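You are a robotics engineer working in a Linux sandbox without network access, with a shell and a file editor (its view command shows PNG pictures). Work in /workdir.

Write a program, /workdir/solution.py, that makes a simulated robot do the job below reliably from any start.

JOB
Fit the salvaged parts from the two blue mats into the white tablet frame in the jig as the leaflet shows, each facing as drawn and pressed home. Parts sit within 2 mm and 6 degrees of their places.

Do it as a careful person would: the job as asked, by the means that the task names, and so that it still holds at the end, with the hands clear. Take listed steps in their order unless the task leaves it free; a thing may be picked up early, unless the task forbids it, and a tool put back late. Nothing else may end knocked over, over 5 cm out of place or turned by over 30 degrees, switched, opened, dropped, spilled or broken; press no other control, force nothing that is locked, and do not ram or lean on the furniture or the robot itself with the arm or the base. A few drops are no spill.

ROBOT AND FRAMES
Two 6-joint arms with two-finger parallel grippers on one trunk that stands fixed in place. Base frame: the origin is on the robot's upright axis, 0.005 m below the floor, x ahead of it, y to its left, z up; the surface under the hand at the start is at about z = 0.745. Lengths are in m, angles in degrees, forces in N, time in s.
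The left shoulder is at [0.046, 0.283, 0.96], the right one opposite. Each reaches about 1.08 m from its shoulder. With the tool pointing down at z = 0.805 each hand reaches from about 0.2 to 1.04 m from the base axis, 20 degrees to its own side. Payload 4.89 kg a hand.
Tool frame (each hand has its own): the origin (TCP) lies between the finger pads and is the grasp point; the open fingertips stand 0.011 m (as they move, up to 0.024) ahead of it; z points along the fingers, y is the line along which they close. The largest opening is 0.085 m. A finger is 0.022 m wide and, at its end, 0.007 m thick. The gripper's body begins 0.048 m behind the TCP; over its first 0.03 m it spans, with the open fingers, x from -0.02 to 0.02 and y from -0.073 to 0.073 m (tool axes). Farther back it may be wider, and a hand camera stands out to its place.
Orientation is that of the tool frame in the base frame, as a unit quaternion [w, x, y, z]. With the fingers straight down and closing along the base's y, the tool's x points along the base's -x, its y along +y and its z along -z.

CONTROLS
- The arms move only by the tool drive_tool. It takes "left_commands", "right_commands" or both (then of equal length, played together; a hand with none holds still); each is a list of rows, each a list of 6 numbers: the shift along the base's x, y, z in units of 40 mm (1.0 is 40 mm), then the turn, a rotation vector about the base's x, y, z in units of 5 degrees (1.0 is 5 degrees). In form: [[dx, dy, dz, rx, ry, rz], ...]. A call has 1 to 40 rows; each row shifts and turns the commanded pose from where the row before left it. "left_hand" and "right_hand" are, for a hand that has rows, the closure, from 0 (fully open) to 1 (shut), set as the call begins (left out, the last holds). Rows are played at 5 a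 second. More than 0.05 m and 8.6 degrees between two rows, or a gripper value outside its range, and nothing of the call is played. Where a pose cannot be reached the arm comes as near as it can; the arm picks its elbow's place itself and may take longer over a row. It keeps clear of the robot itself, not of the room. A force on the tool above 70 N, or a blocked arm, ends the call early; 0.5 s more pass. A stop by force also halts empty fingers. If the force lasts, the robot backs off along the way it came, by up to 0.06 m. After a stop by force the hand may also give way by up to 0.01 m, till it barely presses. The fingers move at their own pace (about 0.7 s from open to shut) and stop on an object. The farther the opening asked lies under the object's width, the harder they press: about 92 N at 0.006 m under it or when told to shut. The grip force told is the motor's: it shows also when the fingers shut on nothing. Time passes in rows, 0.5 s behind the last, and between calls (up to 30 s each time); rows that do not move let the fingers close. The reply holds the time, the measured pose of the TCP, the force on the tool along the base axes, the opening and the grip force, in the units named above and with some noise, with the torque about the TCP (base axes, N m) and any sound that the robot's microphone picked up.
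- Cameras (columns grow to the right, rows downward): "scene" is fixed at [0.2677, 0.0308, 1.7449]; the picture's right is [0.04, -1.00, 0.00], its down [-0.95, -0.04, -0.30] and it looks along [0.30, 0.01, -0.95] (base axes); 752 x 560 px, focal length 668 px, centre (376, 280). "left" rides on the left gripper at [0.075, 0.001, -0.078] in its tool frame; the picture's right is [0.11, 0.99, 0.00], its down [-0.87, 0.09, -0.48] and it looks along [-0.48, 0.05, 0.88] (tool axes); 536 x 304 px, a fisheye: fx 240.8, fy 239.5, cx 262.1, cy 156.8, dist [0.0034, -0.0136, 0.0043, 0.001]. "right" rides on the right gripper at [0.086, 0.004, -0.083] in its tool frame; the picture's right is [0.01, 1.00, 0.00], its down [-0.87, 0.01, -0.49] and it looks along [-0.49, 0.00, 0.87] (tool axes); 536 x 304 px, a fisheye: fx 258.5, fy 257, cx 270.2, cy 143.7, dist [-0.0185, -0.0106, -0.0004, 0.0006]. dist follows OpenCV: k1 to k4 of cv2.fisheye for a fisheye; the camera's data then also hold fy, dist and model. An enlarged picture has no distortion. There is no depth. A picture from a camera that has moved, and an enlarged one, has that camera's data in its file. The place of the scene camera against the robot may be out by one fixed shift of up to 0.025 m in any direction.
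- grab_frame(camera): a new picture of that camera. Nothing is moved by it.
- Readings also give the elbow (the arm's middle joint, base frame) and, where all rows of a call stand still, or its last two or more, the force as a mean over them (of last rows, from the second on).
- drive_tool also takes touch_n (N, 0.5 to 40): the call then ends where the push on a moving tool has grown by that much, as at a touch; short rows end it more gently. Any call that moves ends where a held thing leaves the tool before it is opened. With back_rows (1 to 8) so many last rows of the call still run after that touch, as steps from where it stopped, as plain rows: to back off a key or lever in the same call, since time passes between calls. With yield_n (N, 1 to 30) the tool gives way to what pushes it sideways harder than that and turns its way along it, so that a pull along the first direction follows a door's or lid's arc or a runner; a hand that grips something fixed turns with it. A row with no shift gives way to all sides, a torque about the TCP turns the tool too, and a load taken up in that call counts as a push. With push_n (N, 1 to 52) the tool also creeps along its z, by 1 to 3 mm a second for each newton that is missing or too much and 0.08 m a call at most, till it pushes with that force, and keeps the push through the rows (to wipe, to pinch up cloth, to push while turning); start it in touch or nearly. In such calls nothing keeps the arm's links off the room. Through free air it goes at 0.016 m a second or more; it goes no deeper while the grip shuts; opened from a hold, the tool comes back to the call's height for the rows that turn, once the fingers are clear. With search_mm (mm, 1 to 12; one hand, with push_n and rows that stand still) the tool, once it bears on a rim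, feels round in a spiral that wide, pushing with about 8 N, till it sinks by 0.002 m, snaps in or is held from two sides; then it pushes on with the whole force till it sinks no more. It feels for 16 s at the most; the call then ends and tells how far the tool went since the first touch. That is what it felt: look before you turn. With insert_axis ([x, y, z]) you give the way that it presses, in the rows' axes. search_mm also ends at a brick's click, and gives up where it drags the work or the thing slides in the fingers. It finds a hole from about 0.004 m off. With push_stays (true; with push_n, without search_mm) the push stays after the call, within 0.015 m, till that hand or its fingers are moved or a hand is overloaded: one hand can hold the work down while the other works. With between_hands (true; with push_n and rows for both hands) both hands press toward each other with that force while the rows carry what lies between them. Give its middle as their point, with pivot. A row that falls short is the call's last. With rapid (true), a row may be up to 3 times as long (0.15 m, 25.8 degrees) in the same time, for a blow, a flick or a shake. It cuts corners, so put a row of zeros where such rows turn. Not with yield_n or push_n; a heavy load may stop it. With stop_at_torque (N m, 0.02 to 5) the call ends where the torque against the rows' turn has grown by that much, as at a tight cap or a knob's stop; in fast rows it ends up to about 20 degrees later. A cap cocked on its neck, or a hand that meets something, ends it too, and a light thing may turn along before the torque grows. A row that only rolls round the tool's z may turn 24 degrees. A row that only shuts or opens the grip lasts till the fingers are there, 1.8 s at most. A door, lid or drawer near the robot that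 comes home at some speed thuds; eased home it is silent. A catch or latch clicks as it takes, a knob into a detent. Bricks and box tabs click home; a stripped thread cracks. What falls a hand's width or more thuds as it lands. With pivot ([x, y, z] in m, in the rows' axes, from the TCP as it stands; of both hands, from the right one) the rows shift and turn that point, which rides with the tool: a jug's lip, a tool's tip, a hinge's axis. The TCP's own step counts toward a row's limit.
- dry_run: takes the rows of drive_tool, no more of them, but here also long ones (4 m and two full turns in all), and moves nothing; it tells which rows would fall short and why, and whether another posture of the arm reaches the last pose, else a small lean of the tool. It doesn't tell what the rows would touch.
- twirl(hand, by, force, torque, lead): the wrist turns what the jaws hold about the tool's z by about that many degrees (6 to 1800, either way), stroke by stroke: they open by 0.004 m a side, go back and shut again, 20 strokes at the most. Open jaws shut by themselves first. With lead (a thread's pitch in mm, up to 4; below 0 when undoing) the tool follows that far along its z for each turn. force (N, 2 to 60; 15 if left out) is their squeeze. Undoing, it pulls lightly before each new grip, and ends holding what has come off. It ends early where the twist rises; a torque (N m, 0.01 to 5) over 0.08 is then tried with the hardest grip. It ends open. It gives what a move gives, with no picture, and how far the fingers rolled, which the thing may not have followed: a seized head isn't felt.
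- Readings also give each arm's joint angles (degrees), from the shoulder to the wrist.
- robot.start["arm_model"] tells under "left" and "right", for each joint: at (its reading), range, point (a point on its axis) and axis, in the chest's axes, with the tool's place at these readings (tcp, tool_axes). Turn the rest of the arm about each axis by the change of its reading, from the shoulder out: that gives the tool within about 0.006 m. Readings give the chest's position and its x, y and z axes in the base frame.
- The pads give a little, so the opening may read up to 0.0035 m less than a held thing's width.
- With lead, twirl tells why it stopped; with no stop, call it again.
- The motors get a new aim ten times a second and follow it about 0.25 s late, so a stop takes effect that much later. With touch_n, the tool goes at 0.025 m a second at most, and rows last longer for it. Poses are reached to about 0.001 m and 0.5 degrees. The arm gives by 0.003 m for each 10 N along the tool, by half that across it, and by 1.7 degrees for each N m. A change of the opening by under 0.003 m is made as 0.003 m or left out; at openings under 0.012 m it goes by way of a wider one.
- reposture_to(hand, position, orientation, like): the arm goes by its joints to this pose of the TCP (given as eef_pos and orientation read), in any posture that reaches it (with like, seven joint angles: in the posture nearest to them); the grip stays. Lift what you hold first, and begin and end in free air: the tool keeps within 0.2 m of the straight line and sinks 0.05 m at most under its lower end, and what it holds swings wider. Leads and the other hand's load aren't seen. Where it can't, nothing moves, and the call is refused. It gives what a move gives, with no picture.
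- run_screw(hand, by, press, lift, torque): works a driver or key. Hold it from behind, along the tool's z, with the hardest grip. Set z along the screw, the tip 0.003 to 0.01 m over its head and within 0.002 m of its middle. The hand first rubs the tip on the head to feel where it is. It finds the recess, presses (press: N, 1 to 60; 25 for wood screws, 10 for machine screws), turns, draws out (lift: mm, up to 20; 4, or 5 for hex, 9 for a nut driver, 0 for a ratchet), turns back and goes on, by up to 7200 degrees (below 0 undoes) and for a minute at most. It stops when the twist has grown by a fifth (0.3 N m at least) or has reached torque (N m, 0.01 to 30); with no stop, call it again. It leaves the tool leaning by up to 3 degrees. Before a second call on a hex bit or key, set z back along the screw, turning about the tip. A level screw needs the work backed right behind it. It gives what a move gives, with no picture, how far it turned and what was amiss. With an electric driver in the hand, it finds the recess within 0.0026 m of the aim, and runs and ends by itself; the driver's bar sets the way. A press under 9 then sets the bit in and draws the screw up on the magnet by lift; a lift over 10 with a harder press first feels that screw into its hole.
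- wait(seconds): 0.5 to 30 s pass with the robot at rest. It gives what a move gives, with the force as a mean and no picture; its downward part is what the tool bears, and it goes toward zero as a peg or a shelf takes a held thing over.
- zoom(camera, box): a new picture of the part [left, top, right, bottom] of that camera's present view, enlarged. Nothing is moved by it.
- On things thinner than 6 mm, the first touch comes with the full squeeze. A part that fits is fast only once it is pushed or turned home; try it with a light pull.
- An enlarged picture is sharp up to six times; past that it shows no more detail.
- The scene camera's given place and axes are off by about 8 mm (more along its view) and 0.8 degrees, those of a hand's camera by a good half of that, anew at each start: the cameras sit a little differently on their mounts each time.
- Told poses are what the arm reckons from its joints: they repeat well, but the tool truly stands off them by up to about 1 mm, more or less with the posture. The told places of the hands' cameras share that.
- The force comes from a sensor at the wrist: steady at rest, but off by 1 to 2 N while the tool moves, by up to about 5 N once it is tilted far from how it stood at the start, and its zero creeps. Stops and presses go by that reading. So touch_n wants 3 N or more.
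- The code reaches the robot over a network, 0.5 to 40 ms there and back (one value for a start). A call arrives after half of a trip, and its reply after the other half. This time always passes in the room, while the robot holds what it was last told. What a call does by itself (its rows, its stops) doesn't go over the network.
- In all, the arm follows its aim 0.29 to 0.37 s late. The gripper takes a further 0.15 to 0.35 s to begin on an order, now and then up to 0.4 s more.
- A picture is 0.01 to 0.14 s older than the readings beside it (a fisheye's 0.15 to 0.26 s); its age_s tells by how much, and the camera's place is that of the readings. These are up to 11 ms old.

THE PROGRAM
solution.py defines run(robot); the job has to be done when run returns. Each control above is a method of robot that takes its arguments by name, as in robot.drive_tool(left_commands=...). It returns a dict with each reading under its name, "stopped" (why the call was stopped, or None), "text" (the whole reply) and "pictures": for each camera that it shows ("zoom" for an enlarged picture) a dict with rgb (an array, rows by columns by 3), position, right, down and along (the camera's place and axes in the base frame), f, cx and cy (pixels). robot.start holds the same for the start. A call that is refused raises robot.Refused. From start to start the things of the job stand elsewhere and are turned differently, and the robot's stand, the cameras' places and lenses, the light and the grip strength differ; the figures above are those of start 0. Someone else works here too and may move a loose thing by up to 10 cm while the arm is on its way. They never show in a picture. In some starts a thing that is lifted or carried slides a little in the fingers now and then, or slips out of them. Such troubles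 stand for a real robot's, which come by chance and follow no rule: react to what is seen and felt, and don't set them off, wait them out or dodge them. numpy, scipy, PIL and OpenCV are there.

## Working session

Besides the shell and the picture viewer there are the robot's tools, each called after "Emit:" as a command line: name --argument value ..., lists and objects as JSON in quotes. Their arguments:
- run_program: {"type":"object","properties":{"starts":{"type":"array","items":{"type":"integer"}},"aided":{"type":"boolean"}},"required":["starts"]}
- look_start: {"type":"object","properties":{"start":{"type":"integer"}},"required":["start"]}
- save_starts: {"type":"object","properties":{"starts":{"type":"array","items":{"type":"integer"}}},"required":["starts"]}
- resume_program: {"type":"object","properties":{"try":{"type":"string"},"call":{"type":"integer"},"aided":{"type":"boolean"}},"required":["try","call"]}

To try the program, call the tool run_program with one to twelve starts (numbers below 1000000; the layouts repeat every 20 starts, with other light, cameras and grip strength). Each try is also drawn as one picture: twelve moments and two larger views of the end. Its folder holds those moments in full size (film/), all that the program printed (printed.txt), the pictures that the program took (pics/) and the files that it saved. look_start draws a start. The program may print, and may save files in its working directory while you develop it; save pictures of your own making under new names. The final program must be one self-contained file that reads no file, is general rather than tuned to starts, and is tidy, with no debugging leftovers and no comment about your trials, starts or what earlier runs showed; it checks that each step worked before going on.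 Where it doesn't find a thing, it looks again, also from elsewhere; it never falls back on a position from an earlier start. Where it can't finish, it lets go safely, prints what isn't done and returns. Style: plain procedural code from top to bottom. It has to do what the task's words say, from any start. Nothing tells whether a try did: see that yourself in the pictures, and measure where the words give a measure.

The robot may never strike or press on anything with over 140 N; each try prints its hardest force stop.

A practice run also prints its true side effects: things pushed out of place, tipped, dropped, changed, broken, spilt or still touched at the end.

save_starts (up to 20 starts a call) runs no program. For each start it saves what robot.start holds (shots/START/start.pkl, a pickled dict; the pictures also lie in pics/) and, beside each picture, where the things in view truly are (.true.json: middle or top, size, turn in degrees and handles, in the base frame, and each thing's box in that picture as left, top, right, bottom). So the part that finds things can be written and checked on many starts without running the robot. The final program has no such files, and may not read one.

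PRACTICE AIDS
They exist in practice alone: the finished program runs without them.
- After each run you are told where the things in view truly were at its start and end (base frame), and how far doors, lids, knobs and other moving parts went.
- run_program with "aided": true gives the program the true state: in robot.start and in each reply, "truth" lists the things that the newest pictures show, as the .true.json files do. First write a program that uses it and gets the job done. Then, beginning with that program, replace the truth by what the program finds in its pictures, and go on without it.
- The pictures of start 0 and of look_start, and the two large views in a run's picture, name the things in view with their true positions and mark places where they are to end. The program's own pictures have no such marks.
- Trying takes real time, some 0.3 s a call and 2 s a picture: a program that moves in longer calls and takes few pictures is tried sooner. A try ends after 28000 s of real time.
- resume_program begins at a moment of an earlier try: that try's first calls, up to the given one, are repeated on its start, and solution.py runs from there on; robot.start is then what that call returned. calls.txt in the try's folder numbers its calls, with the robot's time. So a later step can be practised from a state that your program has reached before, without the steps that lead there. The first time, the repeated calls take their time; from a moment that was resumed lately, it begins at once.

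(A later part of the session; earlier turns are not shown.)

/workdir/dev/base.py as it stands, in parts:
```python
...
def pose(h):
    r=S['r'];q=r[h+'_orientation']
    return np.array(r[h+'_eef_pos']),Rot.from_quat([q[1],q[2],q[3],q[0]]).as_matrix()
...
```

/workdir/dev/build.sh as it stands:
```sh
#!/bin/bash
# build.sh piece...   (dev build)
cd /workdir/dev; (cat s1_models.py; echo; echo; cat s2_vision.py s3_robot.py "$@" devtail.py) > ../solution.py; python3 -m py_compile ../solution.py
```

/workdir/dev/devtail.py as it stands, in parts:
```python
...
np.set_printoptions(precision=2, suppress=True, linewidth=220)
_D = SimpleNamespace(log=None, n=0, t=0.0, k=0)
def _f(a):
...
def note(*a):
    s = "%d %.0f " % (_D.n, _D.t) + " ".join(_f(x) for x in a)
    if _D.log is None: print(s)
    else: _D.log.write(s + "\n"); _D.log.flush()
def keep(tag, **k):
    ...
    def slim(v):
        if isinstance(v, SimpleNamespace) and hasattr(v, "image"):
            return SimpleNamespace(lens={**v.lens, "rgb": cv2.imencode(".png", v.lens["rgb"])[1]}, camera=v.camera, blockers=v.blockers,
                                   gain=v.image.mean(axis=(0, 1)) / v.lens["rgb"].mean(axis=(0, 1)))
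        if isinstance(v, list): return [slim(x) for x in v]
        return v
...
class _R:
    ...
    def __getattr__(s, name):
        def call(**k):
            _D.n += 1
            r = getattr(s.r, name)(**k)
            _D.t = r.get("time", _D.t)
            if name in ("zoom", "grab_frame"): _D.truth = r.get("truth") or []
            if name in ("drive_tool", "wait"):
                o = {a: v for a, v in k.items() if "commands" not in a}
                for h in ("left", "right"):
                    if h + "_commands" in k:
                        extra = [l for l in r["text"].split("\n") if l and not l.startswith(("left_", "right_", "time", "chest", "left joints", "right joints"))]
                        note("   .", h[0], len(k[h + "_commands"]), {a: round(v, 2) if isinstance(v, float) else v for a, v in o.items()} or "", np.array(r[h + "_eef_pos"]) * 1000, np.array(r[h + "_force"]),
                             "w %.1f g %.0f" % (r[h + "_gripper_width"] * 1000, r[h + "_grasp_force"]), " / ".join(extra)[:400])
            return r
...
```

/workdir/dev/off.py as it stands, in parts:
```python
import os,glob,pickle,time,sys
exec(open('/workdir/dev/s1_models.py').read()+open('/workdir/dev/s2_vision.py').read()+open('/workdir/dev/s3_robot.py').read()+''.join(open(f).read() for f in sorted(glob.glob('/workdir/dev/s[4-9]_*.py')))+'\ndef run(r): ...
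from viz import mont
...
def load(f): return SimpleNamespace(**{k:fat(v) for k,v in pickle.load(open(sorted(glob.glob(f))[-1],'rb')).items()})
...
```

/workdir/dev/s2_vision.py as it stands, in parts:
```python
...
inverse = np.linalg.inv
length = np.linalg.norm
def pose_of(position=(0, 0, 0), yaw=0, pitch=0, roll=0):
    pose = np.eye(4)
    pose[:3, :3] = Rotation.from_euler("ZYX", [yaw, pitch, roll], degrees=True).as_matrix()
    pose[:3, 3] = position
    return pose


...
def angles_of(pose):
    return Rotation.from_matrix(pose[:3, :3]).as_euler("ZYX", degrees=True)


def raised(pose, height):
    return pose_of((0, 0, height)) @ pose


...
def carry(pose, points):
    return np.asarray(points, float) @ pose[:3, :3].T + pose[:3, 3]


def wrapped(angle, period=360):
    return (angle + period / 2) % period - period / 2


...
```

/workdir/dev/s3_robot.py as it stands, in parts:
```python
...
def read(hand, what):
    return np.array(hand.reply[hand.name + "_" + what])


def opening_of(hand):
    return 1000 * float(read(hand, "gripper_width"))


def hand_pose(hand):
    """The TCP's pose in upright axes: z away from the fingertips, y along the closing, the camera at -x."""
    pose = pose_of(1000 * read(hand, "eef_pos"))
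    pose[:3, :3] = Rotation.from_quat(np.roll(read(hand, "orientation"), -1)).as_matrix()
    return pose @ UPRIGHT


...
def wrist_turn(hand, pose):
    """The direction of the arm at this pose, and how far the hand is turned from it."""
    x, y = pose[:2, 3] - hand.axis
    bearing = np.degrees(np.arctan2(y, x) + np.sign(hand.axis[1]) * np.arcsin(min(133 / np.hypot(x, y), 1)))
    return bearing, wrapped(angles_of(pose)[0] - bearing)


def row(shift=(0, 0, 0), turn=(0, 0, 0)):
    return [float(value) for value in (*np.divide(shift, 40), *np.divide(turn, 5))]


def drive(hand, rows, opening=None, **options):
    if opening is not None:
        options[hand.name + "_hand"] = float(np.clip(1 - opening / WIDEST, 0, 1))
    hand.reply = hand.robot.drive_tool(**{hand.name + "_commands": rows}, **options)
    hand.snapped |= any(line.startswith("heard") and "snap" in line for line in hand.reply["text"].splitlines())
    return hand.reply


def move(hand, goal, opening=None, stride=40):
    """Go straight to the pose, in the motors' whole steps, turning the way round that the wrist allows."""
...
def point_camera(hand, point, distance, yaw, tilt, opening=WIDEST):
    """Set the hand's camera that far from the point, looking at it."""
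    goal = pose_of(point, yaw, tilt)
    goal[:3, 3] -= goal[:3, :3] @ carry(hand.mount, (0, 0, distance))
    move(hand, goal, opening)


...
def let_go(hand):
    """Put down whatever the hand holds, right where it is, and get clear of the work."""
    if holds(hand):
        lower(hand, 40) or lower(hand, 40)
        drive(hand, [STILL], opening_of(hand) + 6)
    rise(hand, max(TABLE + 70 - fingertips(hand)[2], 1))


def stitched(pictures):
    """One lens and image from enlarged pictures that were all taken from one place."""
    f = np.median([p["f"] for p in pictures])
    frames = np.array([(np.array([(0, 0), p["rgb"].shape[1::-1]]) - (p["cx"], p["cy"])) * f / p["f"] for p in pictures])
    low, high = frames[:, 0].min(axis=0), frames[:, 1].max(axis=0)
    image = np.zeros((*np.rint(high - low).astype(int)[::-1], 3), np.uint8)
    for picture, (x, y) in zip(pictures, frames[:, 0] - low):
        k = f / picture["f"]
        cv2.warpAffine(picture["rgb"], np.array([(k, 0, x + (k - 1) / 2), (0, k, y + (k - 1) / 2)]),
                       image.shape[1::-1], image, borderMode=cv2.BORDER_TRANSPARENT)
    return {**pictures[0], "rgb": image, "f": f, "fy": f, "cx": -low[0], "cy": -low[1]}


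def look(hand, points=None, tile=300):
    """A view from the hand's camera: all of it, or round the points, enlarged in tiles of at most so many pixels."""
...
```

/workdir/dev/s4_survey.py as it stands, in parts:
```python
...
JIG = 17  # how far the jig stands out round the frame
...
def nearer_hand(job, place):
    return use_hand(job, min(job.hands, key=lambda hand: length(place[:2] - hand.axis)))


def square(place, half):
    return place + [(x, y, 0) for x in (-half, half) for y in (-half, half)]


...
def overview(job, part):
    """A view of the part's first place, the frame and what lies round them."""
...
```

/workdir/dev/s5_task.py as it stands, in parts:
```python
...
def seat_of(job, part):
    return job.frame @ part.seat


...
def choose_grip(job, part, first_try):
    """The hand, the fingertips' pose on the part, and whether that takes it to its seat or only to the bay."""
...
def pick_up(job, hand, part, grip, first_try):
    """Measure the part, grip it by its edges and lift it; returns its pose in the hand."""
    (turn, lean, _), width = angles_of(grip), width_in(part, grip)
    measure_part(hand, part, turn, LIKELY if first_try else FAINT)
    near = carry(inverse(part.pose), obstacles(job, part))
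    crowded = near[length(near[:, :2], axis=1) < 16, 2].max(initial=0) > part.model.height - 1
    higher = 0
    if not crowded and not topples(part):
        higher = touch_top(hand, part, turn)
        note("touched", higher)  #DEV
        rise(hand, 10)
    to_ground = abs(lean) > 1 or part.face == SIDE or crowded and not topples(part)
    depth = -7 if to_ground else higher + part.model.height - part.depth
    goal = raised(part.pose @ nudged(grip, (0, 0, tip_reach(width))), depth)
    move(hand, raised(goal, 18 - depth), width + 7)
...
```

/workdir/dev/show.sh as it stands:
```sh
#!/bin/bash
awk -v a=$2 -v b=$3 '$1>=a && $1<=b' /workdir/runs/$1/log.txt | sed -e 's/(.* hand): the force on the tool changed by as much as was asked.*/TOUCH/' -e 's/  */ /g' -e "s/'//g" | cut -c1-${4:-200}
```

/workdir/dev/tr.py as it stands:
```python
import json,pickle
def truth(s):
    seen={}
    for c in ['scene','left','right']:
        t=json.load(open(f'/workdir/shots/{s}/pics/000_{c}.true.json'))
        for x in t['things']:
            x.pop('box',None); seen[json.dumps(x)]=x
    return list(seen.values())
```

```bash
cd /workdir/dev && mkdir -p old2 && cp s[1-5]_*.py devtail.py x8.py old2/ && python3 - <<'E'
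import re
p='s3_robot.py'; s=open(p).read()
old=s[s.index('    image = np.zeros((*np.rint(high - low)'):s.index('    return {**pictures[0], "rgb": image')]
new='''    image = np.full((*np.rint(high - low).astype(int)[::-1], 3), np.nan, np.float32)
    for picture, (x, y) in zip(pictures, frames[:, 0] - low):
        k = f / picture["f"]
        tile = cv2.warpAffine(np.float32(picture["rgb"]), np.array([(k, 0, x + (k - 1) / 2), (0, k, y + (k - 1) / 2)]),
                              image.shape[1::-1], borderValue=(np.nan,) * 3)
        shared = (image > 20) & (tile > 20)
        exposure = np.median(image[shared] / tile[shared]) if shared.any() else 1
        image = np.where(np.isnan(image), exposure * tile, image)
    image = np.nan_to_num(image, nan=np.nanmean(image))
'''
s=s.replace(old,new)
s=s.replace('''    hand.snapped |= any(line.startswith("heard") and "snap" in line for line in hand.reply["text"].splitlines())
''','''    heard = " ".join(line for line in hand.reply["text"].splitlines() if line.startswith("heard"))
    if "snap" in heard or "pop" in heard:
        hand.snapped = heard.rfind("snap") > heard.rfind("pop")
''')
open(p,'w').write(s)
p='devtail.py'; s=open(p).read()
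s=s.replace('cv2.imencode(".png", v.lens["rgb"])','cv2.imencode(".png", np.clip(np.rint(v.lens["rgb"]), 0, 255).astype(np.uint8))')
s+='''
def print(*a): note("PRINT", *a) if _D.log else __import__("builtins").print(*a)
'''
open(p,'w').write(s)
p='s5_task.py'; s=open(p).read()
s=s.replace('''    crowded = near[length(near[:, :2], axis=1) < 16, 2].max(initial=0) > part.model.height - 1
''','''    crowded = False
''')
open(p,'w').write(s)
E
grep -h "heard" ../runs/0[12]*/log.txt | sed -e 's/.*heard/heard/' -e 's/ \/.*//' | sort | uniq -c | sort -rn | head -20
grep -n "pop" ../runs/0[12]*/log.txt | cut -c1-200
cat > x9.py <<'E'

def fit_part(job, part):
    rng = np.random.default_rng(int(abs(job.frame[0, 3]) * 10) + _D.n)
    part.snaps = True
    before = overview(job, part); t0 = list(_D.all)
    try:
        hand, grip, to_seat = choose_grip(job, part, True)
        held = pick_up(job, hand, part, grip, True)
        me = min((t for t in _D.truth if "centre" in t and "mat" not in t["name"]), key=lambda t: length(np.array(t["centre"]) * 1000 - part.pose[:3, 3]))["name"]
        a, b = hand_pose(hand), raised(seat_of(job, part), 24) @ inverse(held)
        f = rng.uniform(0.05, 1.0)
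        d = (b - a)[:3, 3]; u = d / length(d)
        mid = pose_of(a[:3, 3] + u * max(f * length(d) - 55, 0), angles_of(a)[0] + f * wrapped(sum(wrist_turn(hand, b)) - sum(wrist_turn(hand, a)), 720))
        move(hand, mid, stride=24)
        drive(hand, [row(u * 20)] * 4, opening_of(hand) + 5)
        let_go(hand)
        _D.all = []
        after = overview(job, part)
        ts = [t for t in _D.all if t["name"] == me]
        t = min(ts, key=lambda t: length(np.array(t["centre"]) * 1000 - mid[:3, 3] - 50 * u))
        keep("change " + part.name, views=[before, after], frame=job.frame, home=part.home, scale=job.scale, truth=t, mats=job.mats)
        c = np.array(t["centre"]) * 1000
        size = part.model.size.max()
        within = (np.abs(carry(inverse(job.frame), c)[:2]) < job.model.size / 2 + JIG).all()
        ground = job.frame[2, 3] - (0 if within else 7)
        hand = nearer_hand(job, c); views = []
        first = np.r_[c[:2] + rng.uniform(-1, 1, 2) * (3 + size / 8), ground]
        for place, half, yaw, tilt in ((first, 16 + size * 5 / 6, 0, 20), (np.r_[c[:2], ground], size / 2 + 18, 55, 0), (np.r_[c[:2], ground], size / 2 + 18, -55, 0)):
            point_camera(hand, place, 185, yaw, tilt)
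            views.append(look(hand, square(place, half), 600))
        keep("three " + part.name, views=views, frame=job.frame, home=part.home, scale=job.scale, truth=t, place=first, all=_D.truth)
        note("TRUE", part.name, t)
    except Exception as e:
        note("ERR", traceback.format_exc())
        for hand in job.hands: let_go(hand)
E
python3 - <<'E'
p='/workdir/dev/devtail.py'; s=open(p).read()
s=s.replace('''if name in ("zoom", "grab_frame"): _D.truth = r.get("truth") or []''','''if name in ("zoom", "grab_frame"): _D.truth = r.get("truth") or []; _D.all = (_D.all + _D.truth)[-300:]''')
s=s.replace("t=0.0, k=0)","t=0.0, k=0, all=[])")
s=s.replace("            _D.n += 1\n","            _D.n += 1\n            if _D.n > globals().get('LIMIT', 2200): raise OSError('dev call limit')\n")
open(p,'w').write(s)
E
./build.sh s4_survey.py s5_task.py x9.py; python3 - <<'E'
import json,glob
f=sorted(glob.glob('/workdir/shots/*/pics/*scene*.true.json'))[0]
d=json.load(open(f)); 
for t in (d if isinstance(d,list) else d['things']): print(t)
E
```

```text
    118 heard: snap
      1 heard: thud, thud, thud, thud
      1 heard: thud
      1 heard: snap, snap
      1 heard: pop
../runs/022_start100/log.txt:776:635 1143    . l 1 {'left_hand': 0.9} [727.3 122.4 784. ] [ 0.8 -0.6 -0.2] w 8.1 g 0 heard: pop
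{'name': 'flat tablet battery', 'centre': [0.741, 0.346, 0.758], 'size': [0.055, 0.098, 0.004], 'yaw': 109.0, 'tilt': 0, 'foot_top_z': [0.756, 0.76], 'box': [166, 154, 208, 212]}
{'name': 'flat tablet battery', 'centre': [0.739, 0.238, 0.758], 'size': [0.055, 0.098, 0.004], 'yaw': -87.0, 'tilt': 0, 'foot_top_z': [0.756, 0.76], 'box': [233, 156, 269, 213]}
{'name': 'black tablet speaker', 'centre': [0.564, 0.373, 0.758], 'size': [0.02, 0.039, 0.005], 'yaw': 97.0, 'tilt': 0, 'foot_top_z': [0.756, 0.761], 'box': [145, 272, 160, 298]}
{'name': 'black tablet speaker', 'centre': [0.555, 0.302, 0.758], 'size': [0.02, 0.039, 0.005], 'yaw': 67.0, 'tilt': 0, 'foot_top_z': [0.756, 0.761], 'box': [187, 278, 210, 306]}
{'name': 'green main board', 'centre': [0.638, 0.292, 0.758], 'size': [0.118, 0.027, 0.004], 'yaw': 69.0, 'tilt': 0, 'foot_top_z': [0.756, 0.76], 'box': [174, 220, 248, 263]}
{'name': 'teal charging board', 'centre': [0.71, -0.238, 0.758], 'size': [0.039, 0.02, 0.003], 'yaw': -89.0, 'tilt': 0, 'foot_top_z': [0.757, 0.76], 'box': [536, 204, 562, 217]}
{'name': 'long shield can', 'centre': [0.639, -0.236, 0.758], 'size': [0.025, 0.018, 0.003], 'yaw': 138.0, 'tilt': 0, 'foot_top_z': [0.757, 0.759], 'box': [540, 243, 559, 262]}
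{'name': 'square shield can', 'centre': [0.642, -0.303, 0.758], 'size': [0.018, 0.018, 0.003], 'yaw': -76.0, 'tilt': 0, 'foot_top_z': [0.757, 0.759], 'box': [585, 246, 600, 259]}
{'name': 'orange flex link', 'centre': [0.567, -0.257, 0.758], 'size': [0.039, 0.012, 0.003], 'yaw': -81.0, 'tilt': 0, 'foot_top_z': [0.757, 0.76], 'box': [551, 292, 578, 302]}
{'name': 'white headphone jack', 'centre': [0.502, -0.267, 0.759], 'size': [0.016, 0.009, 0.005], 'yaw': -81.0, 'tilt': 0, 'foot_top_z': [0.757, 0.762], 'box': [568, 335, 580, 343]}
{'name': 'gold aerial block', 'centre': [0.656, -0.363, 0.758], 'size': [0.012, 0.024, 0.004], 'yaw': -81.0, 'tilt': 0, 'foot_top_z': [0.757, 0.76], 'box': [625, 237, 636, 253]}
{'name': 'camera module', 'centre': [0.579, -0.349, 0.76], 'size': [0.011, 0.011, 0.006], 'yaw': 106.0, 'tilt': 0, 'foot_top_z': [0.757, 0.763], 'box': [621, 288, 631, 296]}
{'name': 'red buzzer motor', 'centre': [0.51, -0.342, 0.759], 'size': [0.013, 0.013, 0.005], 'yaw': 126.0, 'tilt': 0, 'foot_top_z': [0.757, 0.762], 'box': [618, 331, 630, 342]}
{'name': 'narrow blue board', 'centre': [0.725, -0.338, 0.758], 'size': [0.025, 0.01, 0.003], 'yaw': 90.0, 'tilt': 0, 'foot_top_z': [0.757, 0.76], 'box': [603, 200, 620, 207]}
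{'name': 'grey side key', 'centre': [0.548, 0.236, 0.758], 'size': [0.004, 0.021, 0.005], 'yaw': -92.0, 'tilt': 0, 'foot_top_z': [0.756, 0.761], 'box': [238, 291, 243, 305]}
{'name': 'blue parts mat', 'centre': [0.659, 0.295, 0.75], 'size': [0.222, 0.291, 0.011], 'yaw': -95.0, 'tilt': 0, 'foot_top_z': [0.745, 0.756], 'box': [123, 146, 295, 328]}
```

```bash
cd /workdir/dev && cat > q.py <<'E'
from off import *
rng=np.random.default_rng(0)
im=cv2.GaussianBlur(rng.uniform(0,255,(300,500,3)).astype(np.float32),(0,0),3)
a=dict(rgb=(im[:,:280]).astype(np.uint8),f=500,cx=250,cy=150); b=dict(rgb=(im[:,220:]*1.3).astype(np.uint8),f=500,cx=30,cy=150)
s=stitched([a,b]); print(s['rgb'].shape,np.abs(s['rgb']-im)[:-1,:-1].max(),s['rgb'].dtype)
E
python3 q.py
```

```text
(300, 500, 3) 0.9999924 float32
```

Emit:
run_program --starts '[120,122,123,124,126,127,130,133,135,138]' --aided true

```text
start 120: the program ran to its end; ended at 790 s after 496 calls; force stops 0; side effects: none; picture: runs/023_start120/film.png
truly, at the start (base frame, m): flat tablet battery middle [0.741, 0.346, 0.758], turned 109.0 degrees; flat tablet battery middle [0.739, 0.238, 0.758], turned -87.0 degrees; black tablet speaker middle [0.564, 0.373, 0.758], turned 97.0 degrees; black tablet speaker middle [0.555, 0.302, 0.758], turned 67.0 degrees; green main board middle [0.638, 0.292, 0.758], turned 69.0 degrees; teal charging board middle [0.71, -0.238, 0.758], turned -89.0 degrees; long shield can middle [0.639, -0.236, 0.758], turned 138.0 degrees; square shield can middle [0.642, -0.303, 0.758], turned -76.0 degrees; orange flex link middle [0.567, -0.257, 0.758], turned -81.0 degrees; white headphone jack middle [0.502, -0.267, 0.759], turned -81.0 degrees; gold aerial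 block middle [0.656, -0.363, 0.758], turned -81.0 degrees; camera module middle [0.579, -0.349, 0.76], turned 106.0 degrees; red buzzer motor middle [0.51, -0.342, 0.759], turned 126.0 degrees; narrow blue board middle [0.725, -0.338, 0.758], turned 90.0 degrees; grey side key middle [0.548, 0.236, 0.758], turned -92.0 degrees; blue parts mat middle [0.61, -0.303, 0.751], turned -81.0 degrees
truly, at the end (base frame, m): flat tablet battery middle [0.7, 0.018, 0.762], turned -98.0 degrees; flat tablet battery middle [0.716, 0.153, 0.757], turned -92.0 degrees; black tablet speaker middle [0.595, 0.296, 0.751], turned 166.0 degrees; black tablet speaker middle [0.566, 0.263, 0.751], turned 73.0 degrees; green main board middle [0.654, 0.246, 0.754], turned 49.0 degrees; teal charging board middle [0.684, -0.19, 0.75], turned -91.0 degrees; long shield can middle [0.627, -0.024, 0.761], turned 100.0 degrees; square shield can middle [0.643, -0.259, 0.75], turned -80.0 degrees; orange flex link middle [0.573, -0.245, 0.755], turned -74.0 degrees; white headphone jack middle [0.537, -0.168, 0.748], turned -74.0 degrees; gold aerial block middle [0.68, -0.107, 0.762], turned -99.0 degrees; camera module middle [0.678, -0.063, 0.764], turned 163.0 degrees; red buzzer motor middle [0.669, -0.146, 0.747], turned -104.0 degrees; narrow blue board middle [0.727, -0.318, 0.751], turned 141.0 degrees; grey side key middle [0.562, 0.226, 0.751], turned -92.0 degrees; white battery middle [0.566, -0.509, 0.758], turned -93.0 degrees

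start 122: the program ran to its end; ended at 760 s after 462 calls; force stops 0; side effects: none; picture: runs/023_start122/film.png
truly, at the start (base frame, m): flat tablet battery middle [0.661, 0.379, 0.747], turned -53.0 degrees; flat tablet battery middle [0.677, 0.278, 0.747], turned -94.0 degrees; black tablet speaker middle [0.489, 0.359, 0.747], turned -64.0 degrees; black tablet speaker middle [0.698, -0.255, 0.748], turned -17.0 degrees; green main board middle [0.57, 0.305, 0.747], turned 100.0 degrees; teal charging board middle [0.498, 0.295, 0.746], turned 174.0 degrees; long shield can middle [0.616, -0.253, 0.746], turned -86.0 degrees; square shield can middle [0.628, -0.321, 0.746], turned -97.0 degrees; orange flex link middle [0.551, -0.276, 0.746], turned -85.0 degrees; white headphone jack middle [0.48, -0.28, 0.748], turned -108.0 degrees; gold aerial block middle [0.636, -0.378, 0.747], turned -83.0 degrees; camera module middle [0.487, -0.362, 0.748], turned -91.0 degrees; red buzzer motor middle [0.559, -0.367, 0.748], turned 97.0 degrees; narrow blue board middle [0.709, -0.35, 0.747], turned -83.0 degrees; grey side key middle [0.507, 0.237, 0.748], turned -80.0 degrees; bare tablet frame middle [0.594, -0.003, 0.753], turned -75.0 degrees
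truly, at the end (base frame, m): flat tablet battery middle [0.649, 0.314, 0.75], turned -65.0 degrees; flat tablet battery middle [0.677, 0.278, 0.747], turned -95.0 degrees; black tablet speaker middle [0.508, 0.285, 0.745], turned -68.0 degrees; black tablet speaker middle [0.696, -0.253, 0.748], turned -24.0 degrees; green main board middle [0.613, 0.215, 0.74], turned 18.0 degrees; teal charging board middle [0.532, 0.104, 0.757], turned -139.0 degrees; long shield can middle [0.603, -0.213, 0.738], turned -82.0 degrees; square shield can middle [0.551, -0.058, 0.754], turned -157.0 degrees; orange flex link middle [0.553, -0.187, 0.736], turned 114.0 degrees; white headphone jack middle [0.474, -0.198, 0.737], turned 178.0 degrees; gold aerial block middle [0.614, -0.058, 0.753], turned -60.0 degrees; camera module middle [0.523, -0.245, 0.741], turned -114.0 degrees; red buzzer motor middle [0.625, -0.187, 0.737], turned -148.0 degrees; narrow blue board middle [0.704, -0.301, 0.74], turned -80.0 degrees; grey side key middle [0.512, 0.232, 0.741], turned -79.0 degrees; blue charging lead middle [0.498, 0.501, 0.736]

start 123: the program ran to its end; ended at 731 s after 481 calls; force stops 0; side effects: none; picture: runs/023_start123/film.png
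truly, at the start (base frame, m): flat tablet battery middle [0.548, 0.37, 0.753], turned 105.0 degrees; flat tablet battery middle [0.562, 0.274, 0.753], turned -81.0 degrees; black tablet speaker middle [0.382, 0.371, 0.754], turned -75.0 degrees; black tablet speaker middle [0.671, -0.186, 0.755], turned 12.0 degrees; green main board middle [0.459, 0.312, 0.753], turned -91.0 degrees; teal charging board middle [0.385, 0.313, 0.753], turned -163.0 degrees; long shield can middle [0.597, -0.182, 0.753], turned 90.0 degrees; square shield can middle [0.608, -0.241, 0.753], turned -93.0 degrees; orange flex link middle [0.531, -0.205, 0.754], turned -81.0 degrees; white headphone jack middle [0.465, -0.216, 0.755], turned -81.0 degrees; gold aerial block middle [0.622, -0.303, 0.754], turned 120.0 degrees; camera module middle [0.543, -0.288, 0.755], turned -74.0 degrees; red buzzer motor middle [0.481, -0.287, 0.755], turned -93.0 degrees; narrow blue board middle [0.687, -0.271, 0.754], turned -81.0 degrees; grey side key middle [0.381, 0.252, 0.754], turned -65.0 degrees; blue parts mat middle [0.574, -0.246, 0.746], turned -81.0 degrees
truly, at the end (base frame, m): flat tablet battery middle [0.558, 0.313, 0.757], turned 56.0 degrees; flat tablet battery middle [0.562, 0.274, 0.753], turned -81.0 degrees; black tablet speaker middle [0.5, 0.19, 0.748], turned -78.0 degrees; black tablet speaker middle [0.636, -0.149, 0.751], turned -62.0 degrees; green main board middle [0.484, 0.207, 0.746], turned -88.0 degrees; teal charging board middle [0.474, 0.066, 0.748], turned -89.0 degrees; long shield can middle [0.561, -0.071, 0.757], turned 98.0 degrees; square shield can middle [0.604, -0.23, 0.75], turned -97.0 degrees; orange flex link middle [0.534, -0.15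, 0.751], turned -79.0 degrees; white headphone jack middle [0.525, 0.052, 0.757], turned -125.0 degrees; gold aerial block middle [0.613, 0.002, 0.756], turned 99.0 degrees; camera module middle [0.557, -0.227, 0.748], turned -78.0 degrees; red buzzer motor middle [0.563, -0.182, 0.747], turned -147.0 degrees; narrow blue board middle [0.685, -0.254, 0.751], turned -81.0 degrees; grey side key middle [0.432, 0.226, 0.747], turned -73.0 degrees; blue charging lead middle [0.43, 0.523, 0.743]

start 124: the program ran to its end; ended at 678 s after 434 calls; force stops 0; side effects: none; picture: runs/023_start124/film.png
truly, at the start (base frame, m): flat tablet battery middle [0.615, 0.447, 0.751], turned 113.0 degrees; flat tablet battery middle [0.622, 0.342, 0.751], turned 73.0 degrees; black tablet speaker middle [0.425, 0.433, 0.751], turned 73.0 degrees; black tablet speaker middle [0.694, -0.157, 0.751], turned 1.0 degrees; green main board middle [0.51, 0.379, 0.751], turned 86.0 degrees; teal charging board middle [0.433, 0.38, 0.75], turned -1.0 degrees; long shield can middle [0.622, -0.153, 0.75], turned 84.0 degrees; square shield can middle [0.618, -0.221, 0.75], turned 104.0 degrees; orange flex link middle [0.547, -0.17, 0.75], turned 99.0 degrees; white headphone jack middle [0.477, -0.167, 0.752], turned 86.0 degrees; gold aerial block middle [0.696, -0.259, 0.751], turned -24.0 degrees; camera module middle [0.473, -0.241, 0.752], turned 76.0 degrees; red buzzer motor middle [0.55, -0.259, 0.751], turned 85.0 degrees; narrow blue board middle [0.626, -0.281, 0.75], turned -26.0 degrees; grey side key middle [0.436, 0.317, 0.751], turned 119.0 degrees; blue parts mat middle [0.583, -0.217, 0.744], turned -89.0 degrees
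truly, at the end (base frame, m): flat tablet battery middle [0.618, 0.327, 0.751], turned 32.0 degrees; flat tablet battery middle [0.619, 0.226, 0.753], turned -45.0 degrees; black tablet speaker middle [0.538, 0.249, 0.741], turned -59.0 degrees; black tablet speaker middle [0.684, -0.141, 0.751], turned -15.0 degrees; green main board middle [0.537, 0.358, 0.749], turned 60.0 degrees; teal charging board middle [0.531, 0.075, 0.756], turned -88.0 degrees; long shield can middle [0.574, 0.009, 0.755], turned 86.0 degrees; square shield can middle [0.543, 0.017, 0.755], turned 92.0 degrees; orange flex link middle [0.554, -0.146, 0.744], turned 86.0 degrees; white headphone jack middle [0.564, -0.146, 0.745], turned 84.0 degrees; gold aerial block middle [0.664, -0.158, 0.744], turned 171.0 degrees; camera module middle [0.389, -0.162, 0.744], turned -25.0 degrees; red buzzer motor middle [0.566, -0.258, 0.745], turned -169.0 degrees; narrow blue board middle [0.626, -0.245, 0.744], turned -40.0 degrees; grey side key middle [0.516, 0.277, 0.74], turned 97.0 degrees; blue charging lead middle [0.462, 0.551, 0.74]

start 126: the program ran to its end; ended at 738 s after 491 calls; force stops 0; side effects: none; picture: runs/023_start126/film.png
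truly, at the start (base frame, m): flat tablet battery middle [0.711, 0.331, 0.752], turned 78.0 degrees; flat tablet battery middle [0.712, 0.235, 0.752], turned 108.0 degrees; black tablet speaker middle [0.519, 0.329, 0.752], turned -96.0 degrees; black tablet speaker middle [0.52, 0.277, 0.752], turned -90.0 degrees; green main board middle [0.604, 0.272, 0.752], turned 92.0 degrees; teal charging board middle [0.677, -0.213, 0.751], turned 90.0 degrees; long shield can middle [0.61, -0.207, 0.75], turned -64.0 degrees; square shield can middle [0.618, -0.27, 0.75], turned 67.0 degrees; orange flex link middle [0.546, -0.225, 0.75], turned -84.0 degrees; white headphone jack middle [0.477, -0.226, 0.752], turned 92.0 degrees; gold aerial block middle [0.614, -0.323, 0.751], turned 109.0 degrees; camera module middle [0.549, -0.306, 0.752], turned -86.0 degrees; red buzzer motor middle [0.484, -0.293, 0.752], turned -105.0 degrees; narrow blue board middle [0.684, -0.301, 0.751], turned -59.0 degrees; grey side key middle [0.52, 0.213, 0.752], turned -88.0 degrees; blue parts mat middle [0.581, -0.266, 0.744], turned -86.0 degrees
truly, at the end (base frame, m): flat tablet battery middle [0.684, 0.154, 0.759], turned -66.0 degrees; flat tablet battery middle [0.685, 0.069, 0.757], turned -121.0 degrees; black tablet speaker middle [0.527, 0.303, 0.745], turned -113.0 degrees; black tablet speaker middle [0.558, 0.227, 0.745], turned 180.0 degrees; green main board middle [0.605, 0.272, 0.752], turned 92.0 degrees; teal charging board middle [0.632, -0.126, 0.748], turned -136.0 degrees; long shield can middle [0.601, -0.145, 0.74], turned 85.0 degrees; square shield can middle [0.621, -0.258, 0.749], turned 94.0 degrees; orange flex link middle [0.587, -0.115, 0.753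], turned -88.0 degrees; white headphone jack middle [0.48, -0.209, 0.745], turned 107.0 degrees; gold aerial block middle [0.62, -0.281, 0.744], turned 106.0 degrees; camera module middle [0.641, -0.069, 0.755], turned -66.0 degrees; red buzzer motor middle [0.576, -0.192, 0.745], turned 25.0 degrees; narrow blue board middle [0.691, -0.253, 0.744], turned -61.0 degrees; white battery middle [0.525, -0.525, 0.752], turned -83.0 degrees; blue charging lead middle [0.51, 0.562, 0.74]

start 127: the program ran to its end; ended at 646 s after 353 calls; force stops 0; side effects: tb main on the floor; picture: runs/023_start127/film.png
truly, at the start (base frame, m): flat tablet battery middle [0.654, -0.104, 0.744], turned 129.0 degrees; flat tablet battery middle [0.684, -0.21, 0.744], turned 122.0 degrees; black tablet speaker middle [0.634, 0.431, 0.746], turned -27.0 degrees; black tablet speaker middle [0.504, -0.205, 0.745], turned -51.0 degrees; green main board middle [0.576, -0.194, 0.744], turned -69.0 degrees; teal charging board middle [0.479, -0.153, 0.744], turned -165.0 degrees; long shield can middle [0.558, 0.431, 0.744], turned 88.0 degrees; square shield can middle [0.561, 0.374, 0.744], turned -86.0 degrees; orange flex link middle [0.486, 0.423, 0.744], turned -88.0 degrees; white headphone jack middle [0.418, 0.422, 0.746], turned -102.0 degrees; gold aerial block middle [0.636, 0.335, 0.745], turned 151.0 degrees; camera module middle [0.49, 0.333, 0.746], turned 78.0 degrees; red buzzer motor middle [0.427, 0.346, 0.746], turned -87.0 degrees; narrow blue board middle [0.564, 0.308, 0.745], turned -159.0 degrees; grey side key middle [0.519, -0.271, 0.745], turned 106.0 degrees; blue parts mat middle [0.524, 0.372, 0.737], turned -88.0 degrees
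truly, at the end (base frame, m): flat tablet battery middle [0.654, -0.017, 0.751], turned -157.0 degrees; flat tablet battery middle [0.683, -0.197, 0.744], turned 128.0 degrees; black tablet speaker middle [0.424, 0.502, 0.734], turned 34.0 degrees; black tablet speaker middle [0.508, -0.18, 0.738], turned -48.0 degrees; green main board middle [0.16, -0.266, -0.007], turned 55.0 degrees; teal charging board middle [0.498, -0.139, 0.743], turned -157.0 degrees; long shield can middle [0.557, 0.412, 0.737], turned 86.0 degrees; square shield can middle [0.585, 0.18, 0.751], turned 27.0 degrees; orange flex link middle [0.481, 0.425, 0.743], turned -46.0 degrees; white headphone jack middle [0.409, 0.444, 0.738], turned 29.0 degrees; gold aerial block middle [0.619, 0.333, 0.737], turned -159.0 degrees; camera module middle [0.548, 0.322, 0.739], turned 86.0 degrees; red buzzer motor middle [0.444, 0.326, 0.738], turned -100.0 degrees; narrow blue board middle [0.445, 0.519, 0.733], turned 84.0 degrees; grey side key middle [0.523, -0.233, 0.737], turned 52.0 degrees; blue charging lead middle [0.465, 0.602, 0.735]

start 130: the program ran to its end; ended at 717 s after 440 calls; force stops 0; side effects: none; picture: runs/023_start130/film.png
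truly, at the start (base frame, m): flat tablet battery middle [0.659, 0.278, 0.762], turned -68.0 degrees; flat tablet battery middle [0.652, 0.172, 0.762], turned 86.0 degrees; black tablet speaker middle [0.471, 0.292, 0.763], turned -59.0 degrees; black tablet speaker middle [0.461, 0.229, 0.763], turned 68.0 degrees; green main board middle [0.55, 0.225, 0.762], turned -96.0 degrees; teal charging board middle [0.686, -0.287, 0.761], turned -120.0 degrees; long shield can middle [0.614, -0.259, 0.761], turned -124.0 degrees; square shield can middle [0.6, -0.322, 0.761], turned 53.0 degrees; orange flex link middle [0.544, -0.255, 0.761], turned -105.0 degrees; white headphone jack middle [0.48, -0.238, 0.762], turned -105.0 degrees; gold aerial block middle [0.588, -0.38, 0.761], turned -93.0 degrees; camera module middle [0.522, -0.342, 0.762], turned -105.0 degrees; red buzzer motor middle [0.461, -0.31, 0.762], turned -105.0 degrees; narrow blue board middle [0.658, -0.383, 0.761], turned -105.0 degrees; grey side key middle [0.463, 0.167, 0.763], turned -93.0 degrees; blue parts mat middle [0.572, 0.224, 0.754], turned -93.0 degrees
truly, at the end (base frame, m): flat tablet battery middle [0.659, 0.277, 0.762], turned -68.0 degrees; flat tablet battery middle [0.652, 0.172, 0.762], turned 86.0 degrees; black tablet speaker middle [0.47, 0.291, 0.763], turned -59.0 degrees; black tablet speaker middle [0.461, 0.229, 0.763], turned 68.0 degrees; green main board middle [0.562, 0.056, 0.768], turned -93.0 degrees; teal charging board middle [0.589, -0.159, 0.768], turned -97.0 degrees; long shield can middle [0.598, -0.155, 0.77], turned -108.0 degrees; square shield can middle [0.596, -0.291, 0.753], turned 60.0 degrees; orange flex link middle [0.551, -0.194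, 0.758], turned -99.0 degrees; white headphone jack middle [0.527, -0.074, 0.763], turned -97.0 degrees; gold aerial block middle [0.59, -0.38, 0.761], turned -93.0 degrees; camera module middle [0.522, -0.342, 0.762], turned -105.0 degrees; red buzzer motor middle [0.462, -0.31, 0.762], turned -105.0 degrees; narrow blue board middle [0.659, -0.383, 0.761], turned -104.0 degrees; white battery middle [0.516, -0.534, 0.761], turned -91.0 degrees; blue charging lead middle [0.517, 0.503, 0.75]

start 133: the program ran to its end; ended at 141 s after 67 calls; force stops 0; side effects: none; picture: runs/023_start133/film.png
truly, at the start (base frame, m): flat tablet battery middle [0.67, 0.37, 0.749], turned -71.0 degrees; flat tablet battery middle [0.694, 0.273, 0.749], turned -58.0 degrees; black tablet speaker middle [0.501, 0.326, 0.749], turned 127.0 degrees; black tablet speaker middle [0.522, 0.271, 0.749], turned 82.0 degrees; green main board middle [0.594, 0.286, 0.749], turned 96.0 degrees; teal charging board middle [0.648, -0.287, 0.749], turned -63.0 degrees; long shield can middle [0.585, -0.284, 0.749], turned -72.0 degrees; square shield can middle [0.581, -0.34, 0.749], turned -62.0 degrees; orange flex link middle [0.518, -0.292, 0.749], turned -89.0 degrees; white headphone jack middle [0.455, -0.291, 0.75], turned 95.0 degrees; gold aerial block middle [0.586, -0.396, 0.749], turned 92.0 degrees; camera module middle [0.518, -0.375, 0.751], turned -89.0 degrees; red buzzer motor middle [0.458, -0.359, 0.75], turned -74.0 degrees; narrow blue board middle [0.65, -0.376, 0.749], turned 92.0 degrees; grey side key middle [0.535, 0.214, 0.749], turned -74.0 degrees; blue parts mat middle [0.551, -0.338, 0.742], turned -89.0 degrees
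truly, at the end (base frame, m): flat tablet battery middle [0.67, 0.37, 0.749], turned -71.0 degrees; flat tablet battery middle [0.694, 0.273, 0.749], turned -58.0 degrees; black tablet speaker middle [0.501, 0.326, 0.749], turned 127.0 degrees; black tablet speaker middle [0.522, 0.271, 0.749], turned 82.0 degrees; green main board middle [0.594, 0.286, 0.749], turned 96.0 degrees; teal charging board middle [0.391, -0.502, 0.738], turned -90.0 degrees; long shield can middle [0.585, -0.284, 0.749], turned -72.0 degrees; square shield can middle [0.581, -0.34, 0.749], turned -62.0 degrees; orange flex link middle [0.518, -0.292, 0.749], turned -89.0 degrees; white headphone jack middle [0.455, -0.291, 0.75], turned 95.0 degrees; gold aerial block middle [0.586, -0.396, 0.749], turned 92.0 degrees; camera module middle [0.518, -0.375, 0.751], turned -89.0 degrees; red buzzer motor middle [0.458, -0.359, 0.75], turned -74.0 degrees; narrow blue board middle [0.65, -0.376, 0.749], turned 92.0 degrees; white battery middle [0.489, -0.569, 0.75], turned -77.0 degrees; blue charging lead middle [0.53, 0.515, 0.739]

start 135: the program ran to its end; ended at 775 s after 495 calls; force stops 0; side effects: none; picture: runs/023_start135/film.png
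truly, at the start (base frame, m): flat tablet battery middle [0.658, 0.499, 0.759], turned 85.0 degrees; flat tablet battery middle [0.681, 0.4, 0.759], turned -87.0 degrees; black tablet speaker middle [0.482, 0.489, 0.759], turned 120.0 degrees; black tablet speaker middle [0.719, -0.196, 0.759], turned -29.0 degrees; green main board middle [0.565, 0.433, 0.759], turned -97.0 degrees; teal charging board middle [0.488, 0.429, 0.758], turned -2.0 degrees; long shield can middle [0.667, -0.154, 0.758], turned 42.0 degrees; square shield can middle [0.631, -0.21, 0.758], turned 34.0 degrees; orange flex link middle [0.595, -0.131, 0.758], turned -111.0 degrees; white headphone jack middle [0.54, -0.101, 0.759], turned 53.0 degrees; gold aerial block middle [0.607, -0.259, 0.758], turned 86.0 degrees; camera module middle [0.56, -0.21, 0.76], turned 50.0 degrees; red buzzer motor middle [0.508, -0.17, 0.759], turned -117.0 degrees; narrow blue board middle [0.675, -0.277, 0.758], turned -117.0 degrees; grey side key middle [0.5, 0.363, 0.759], turned -102.0 degrees; blue parts mat middle [0.605, -0.191, 0.751], turned -117.0 degrees
truly, at the end (base frame, m): flat tablet battery middle [0.666, 0.4, 0.762], turned 8.0 degrees; flat tablet battery middle [0.678, 0.36, 0.755], turned -88.0 degrees; black tablet speaker middle [0.553, 0.322, 0.755], turned 117.0 degrees; black tablet speaker middle [0.706, -0.165, 0.752], turned -47.0 degrees; green main board middle [0.577, 0.282, 0.756], turned -89.0 degrees; teal charging board middle [0.553, 0.144, 0.764], turned -73.0 degrees; long shield can middle [0.648, -0.086, 0.747], turned 61.0 degrees; square shield can middle [0.628, -0.184, 0.751], turned 25.0 degrees; orange flex link middle [0.594, -0.075, 0.75], turned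 -100.0 degrees; white headphone jack middle [0.551, -0.019, 0.765], turned -16.0 degrees; gold aerial block middle [0.639, -0.032, 0.76], turned -48.0 degrees; camera module middle [0.565, -0.198, 0.753], turned 46.0 degrees; red buzzer motor middle [0.645, -0.055, 0.748], turned 96.0 degrees; narrow blue board middle [0.698, -0.086, 0.747], turned -145.0 degrees; blue charging lead middle [0.509, 0.593, 0.748]; white battery middle [0.545, -0.436, 0.759], turned -86.0 degrees

start 138: the program ran to its end; ended at 742 s after 441 calls; force stops 0; side effects: none; picture: runs/023_start138/film.png
truly, at the start (base frame, m): flat tablet battery middle [0.639, 0.446, 0.761], turned -74.0 degrees; flat tablet battery middle [0.642, 0.345, 0.761], turned 106.0 degrees; black tablet speaker middle [0.441, 0.437, 0.762], turned -88.0 degrees; black tablet speaker middle [0.448, 0.383, 0.762], turned -80.0 degrees; green main board middle [0.524, 0.387, 0.761], turned -77.0 degrees; teal charging board middle [0.699, -0.163, 0.76], turned 50.0 degrees; long shield can middle [0.637, -0.144, 0.759], turned 92.0 degrees; square shield can middle [0.622, -0.206, 0.759], turned 75.0 degrees; orange flex link middle [0.569, -0.133, 0.759], turned -72.0 degrees; white headphone jack middle [0.506, -0.126, 0.761], turned -116.0 degrees; gold aerial block middle [0.678, -0.256, 0.76], turned 138.0 degrees; camera module middle [0.548, -0.224, 0.761], turned -103.0 degrees; red buzzer motor middle [0.49, -0.198, 0.76], turned 47.0 degrees; narrow blue board middle [0.613, -0.259, 0.76], turned 149.0 degrees; grey side key middle [0.447, 0.323, 0.762], turned -86.0 degrees; blue parts mat middle [0.555, 0.389, 0.754], turned -86.0 degrees
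truly, at the end (base frame, m):
```

```bash
cd /workdir/dev && ./show.sh 023_start133 44 70 220 | tail -50; tail -12 ../runs/023_start133/log.txt | cut -c1-200; for d in ../runs/023*; do echo $d $(ls $d/k*three* 2>/dev/null| wc -l); grep -E "^[A-Za-z]*Error" $d/log.txt | cut -c1-120 | sort | uniq -c; done
```

```text
46 74 spot battery 0.944 <693.40 274.09 748.05 | -57.53 -0.32 -0.06>
46 74 spot battery 0.941 <668.75 370.76 748.69 | -71.30 0.06 -0.38>
46 74 spot main board 0.875 <593.60 286.86 748.90 | 96.57 0.21 0.70>
46 74 spot charging board 0.799 <648.35 -286.87 747.94 | -62.90 -0.09 0.26>
46 74 spot speaker 0.970 <500.59 327.29 748.46 | -53.09 0.49 0.12>
46 74 spot speaker 0.967 <521.46 271.69 749.71 | 81.81 0.41 0.10>
46 74 spot flex link 0.586 <517.94 -292.39 746.30 | -89.50 -0.29 0.46>
46 74 spot aerial block 0.923 <585.85 -395.86 747.79 | -87.55 -0.01 0.52>
46 74 spot narrow board 0.863 <649.90 -376.63 748.97 | 91.66 0.15 -0.10>
46 74 spot buzzer motor 0.907 <458.14 -359.16 746.44 | -73.95 0.09 0.30>
46 74 spot headphone jack 0.895 <455.11 -291.04 745.37 | 94.76 0.22 0.10>
46 74 spot camera module 0.900 <518.29 -375.66 747.07 | 0.27 0.11 -0.06>
46 74 spot long shield can 0.982 <584.96 -284.39 747.32 | -72.16 -0.01 0.00>
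46 74 spot square shield can 0.986 <581.03 -340.78 747.14 | -152.24 0.02 0.03>
46 74 spot side key 0.894 <534.81 215.07 748.83 | -74.20 -0.40 -0.05>
47 107 . l 10 [400. 504.4 945.2] [ 0.2 -0.2 -0.6] w 84.8 g 0 
48 110 . r 14 {right_hand: 0.0} [ 648. -124.5 1091.2] [-0.1 -0.2 -0.3] w 85.1 g 0 
50 110 ===== charging board right face 0 seat 6.032 <0.00 0.00 0.00 | 90.00 0.00 0.00>
51 113 . r 10 {right_hand: 0.0} [ 662.9 -269.1 824.3] [ 0.1 -0.3 -0.1] w 85.1 g 0 
52 113 see 0.878 <-0.13 0.04 0.32 | 0.25 0.45 0.05>
53 116 . r 5 [ 648. -287.2 787.2] [-0.1 -0.1 -0.6] w 85.1 g 0 
54 116 see 0.877 <0.03 0.10 -0.39 | -0.07 0.01 0.33>
54 116 seen <648.37 -286.73 747.94 | -62.65 0.00 0.00> moved <-0.12 0.08 -0.01 | 0.25 0.00 0.00>
55 118 . r 3 {right_hand: 1.0} [ 647.8 -286.8 782.2] [ 0. 0.1 -0.1] w 0.0 g 15 
56 118 . r 1 {right_hand: 1.0} [ 647.8 -286.8 782.2] [-0.3 0.2 0.1] w 0.0 g 14 
57 121 . r 14 {touch_n: 4} [ 648.1 -286.9 774.7] [-1. -0.4 1.1] w 0.0 g 12 stopped in row 11 TOUCH
57 121 touched 0.283
58 122 . r 1 [ 647.8 -286.8 784.9] [-0.1 -0.3 -0.6] w 0.0 g 14 
59 123 . r 3 {right_hand: 0.45} [ 648.8 -286.1 787.6] [ 0.1 -0.5 -0.7] w 47.7 g 0 
60 124 . r 1 {right_hand: 0.45} [ 648.8 -286.1 787.5] [-0.4 -0.4 -0.8] w 47.7 g 0 
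61 128 . r 18 {touch_n: 4} [ 649.2 -286.1 769.8] [-0.1 -0.3 0.2] w 47.2 g 0 
62 134 . r 1 {right_hand: 0.57} [ 649.2 -286.1 769.9] [-0.4 0. 0.5] w 40.0 g 5 
62 134 grip 0.046 4.9 depth 3.375 [-0.4 0. 0.5] <-0.95 -0.00 -21.72 | -90.00 0.00 0.00>
62 134 ERR Traceback (most recent call last):
63 135 . l 1 [400.4 504.2 946. ] [ 0.3 0.5 -0.4] w 84.8 g 0 
64 136 . r 3 [ 649.1 -286.3 836.7] [-0.1 -0.1 -0.2] w 40.0 g 4 
65 139 . r 11 [ 399.3 -503.9 945.6] [-0.1 -0.4 -0.4] w 37.1 g 0 heard: thud / stopped in row 11 (right hand): the held thing left the tool; the commanded pose is now the measured one
65 139 PRINT Stopped: the right arm was stopped: stopped in row 11 (right hand): the held thing left the tool; the commanded pose is now the measured one. Not fitted: charging board, main board, square shield can, long s
65 139 STOP Traceback (most recent call last):
66 140 . l 1 [400.4 504.1 947.4] [ 0. 0.5 -0.7] w 84.8 g 0 
67 140 . r 1 [ 399.5 -504.1 946.6] [-0.2 -0.7 -0.5] w 37.1 g 0 
67 140 real 835.267 cpu 158.285
    park(other)
    ~~~~^^^^^^^
  File "solution.py", line 527, in park
    move(hand, place)
    ~~~~^^^^^^^^^^^^^
  File "solution.py", line 504, in move
    raise RuntimeError("the %s arm was stopped: %s" % (hand.name, hand.reply["stopped"]))
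RuntimeError: the right arm was stopped: stopped in row 11 (right hand): the held thing left the tool; the commanded pose is now the measured one

66 140    . l 1  [400.4 504.1 947.4] [ 0.   0.5 -0.7] w 84.8 g 0 
67 140    . r 1  [ 399.5 -504.1  946.6] [-0.2 -0.7 -0.5] w 37.1 g 0 
67 140 real 835.267 cpu 158.285
../runs/023_start120 15
../runs/023_start122 12
      1 RuntimeError: the fingers did not get the battery
      1 RuntimeError: the left arm was stopped: stopped in row 12 (left hand): the held thing left the tool; the commanded pose 
      1 RuntimeError: the right arm was stopped: stopped in row 8 (right hand): the held thing left the tool; the commanded pose
../runs/023_start123 13
      1 RuntimeError: the fingers did not get the battery
      1 RuntimeError: the left arm was stopped: stopped in row 8 (left hand): the held thing left the tool; the commanded pose i
../runs/023_start124 12
      1 RuntimeError: the buzzer motor is not where it was
      1 RuntimeError: the camera module is not where it was
      1 RuntimeError: the headphone jack is not where it was
../runs/023_start126 14
      1 RuntimeError: the right arm was stopped: stopped in row 13 (right hand): the held thing left the tool; the commanded pos
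../runs/023_start127 2
      1 RuntimeError: the fingers did not get the aerial block
      1 RuntimeError: the fingers did not get the battery
      1 RuntimeError: the fingers did not get the buzzer motor
      1 RuntimeError: the fingers did not get the camera module
      1 RuntimeError: the fingers did not get the charging board
      1 RuntimeError: the fingers did not get the flex link
      1 RuntimeError: the fingers did not get the headphone jack
      1 RuntimeError: the fingers did not get the long shield can
      1 RuntimeError: the fingers did not get the main board
      1 RuntimeError: the fingers did not get the narrow board
      1 RuntimeError: the fingers did not get the side key
      2 RuntimeError: the fingers did not get the speaker
../runs/023_start130 6
      9 ValueError: min() iterable argument is empty
../runs/023_start133 0
      1 RuntimeError: the fingers did not get the charging board
      1 RuntimeError: the right arm was stopped: stopped in row 11 (right hand): the held thing left the tool; the commanded pos
../runs/023_start135 15
../runs/023_start138 8
      1 RuntimeError: the fingers did not get the aerial block
      6 ValueError: min() iterable argument is empty
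```

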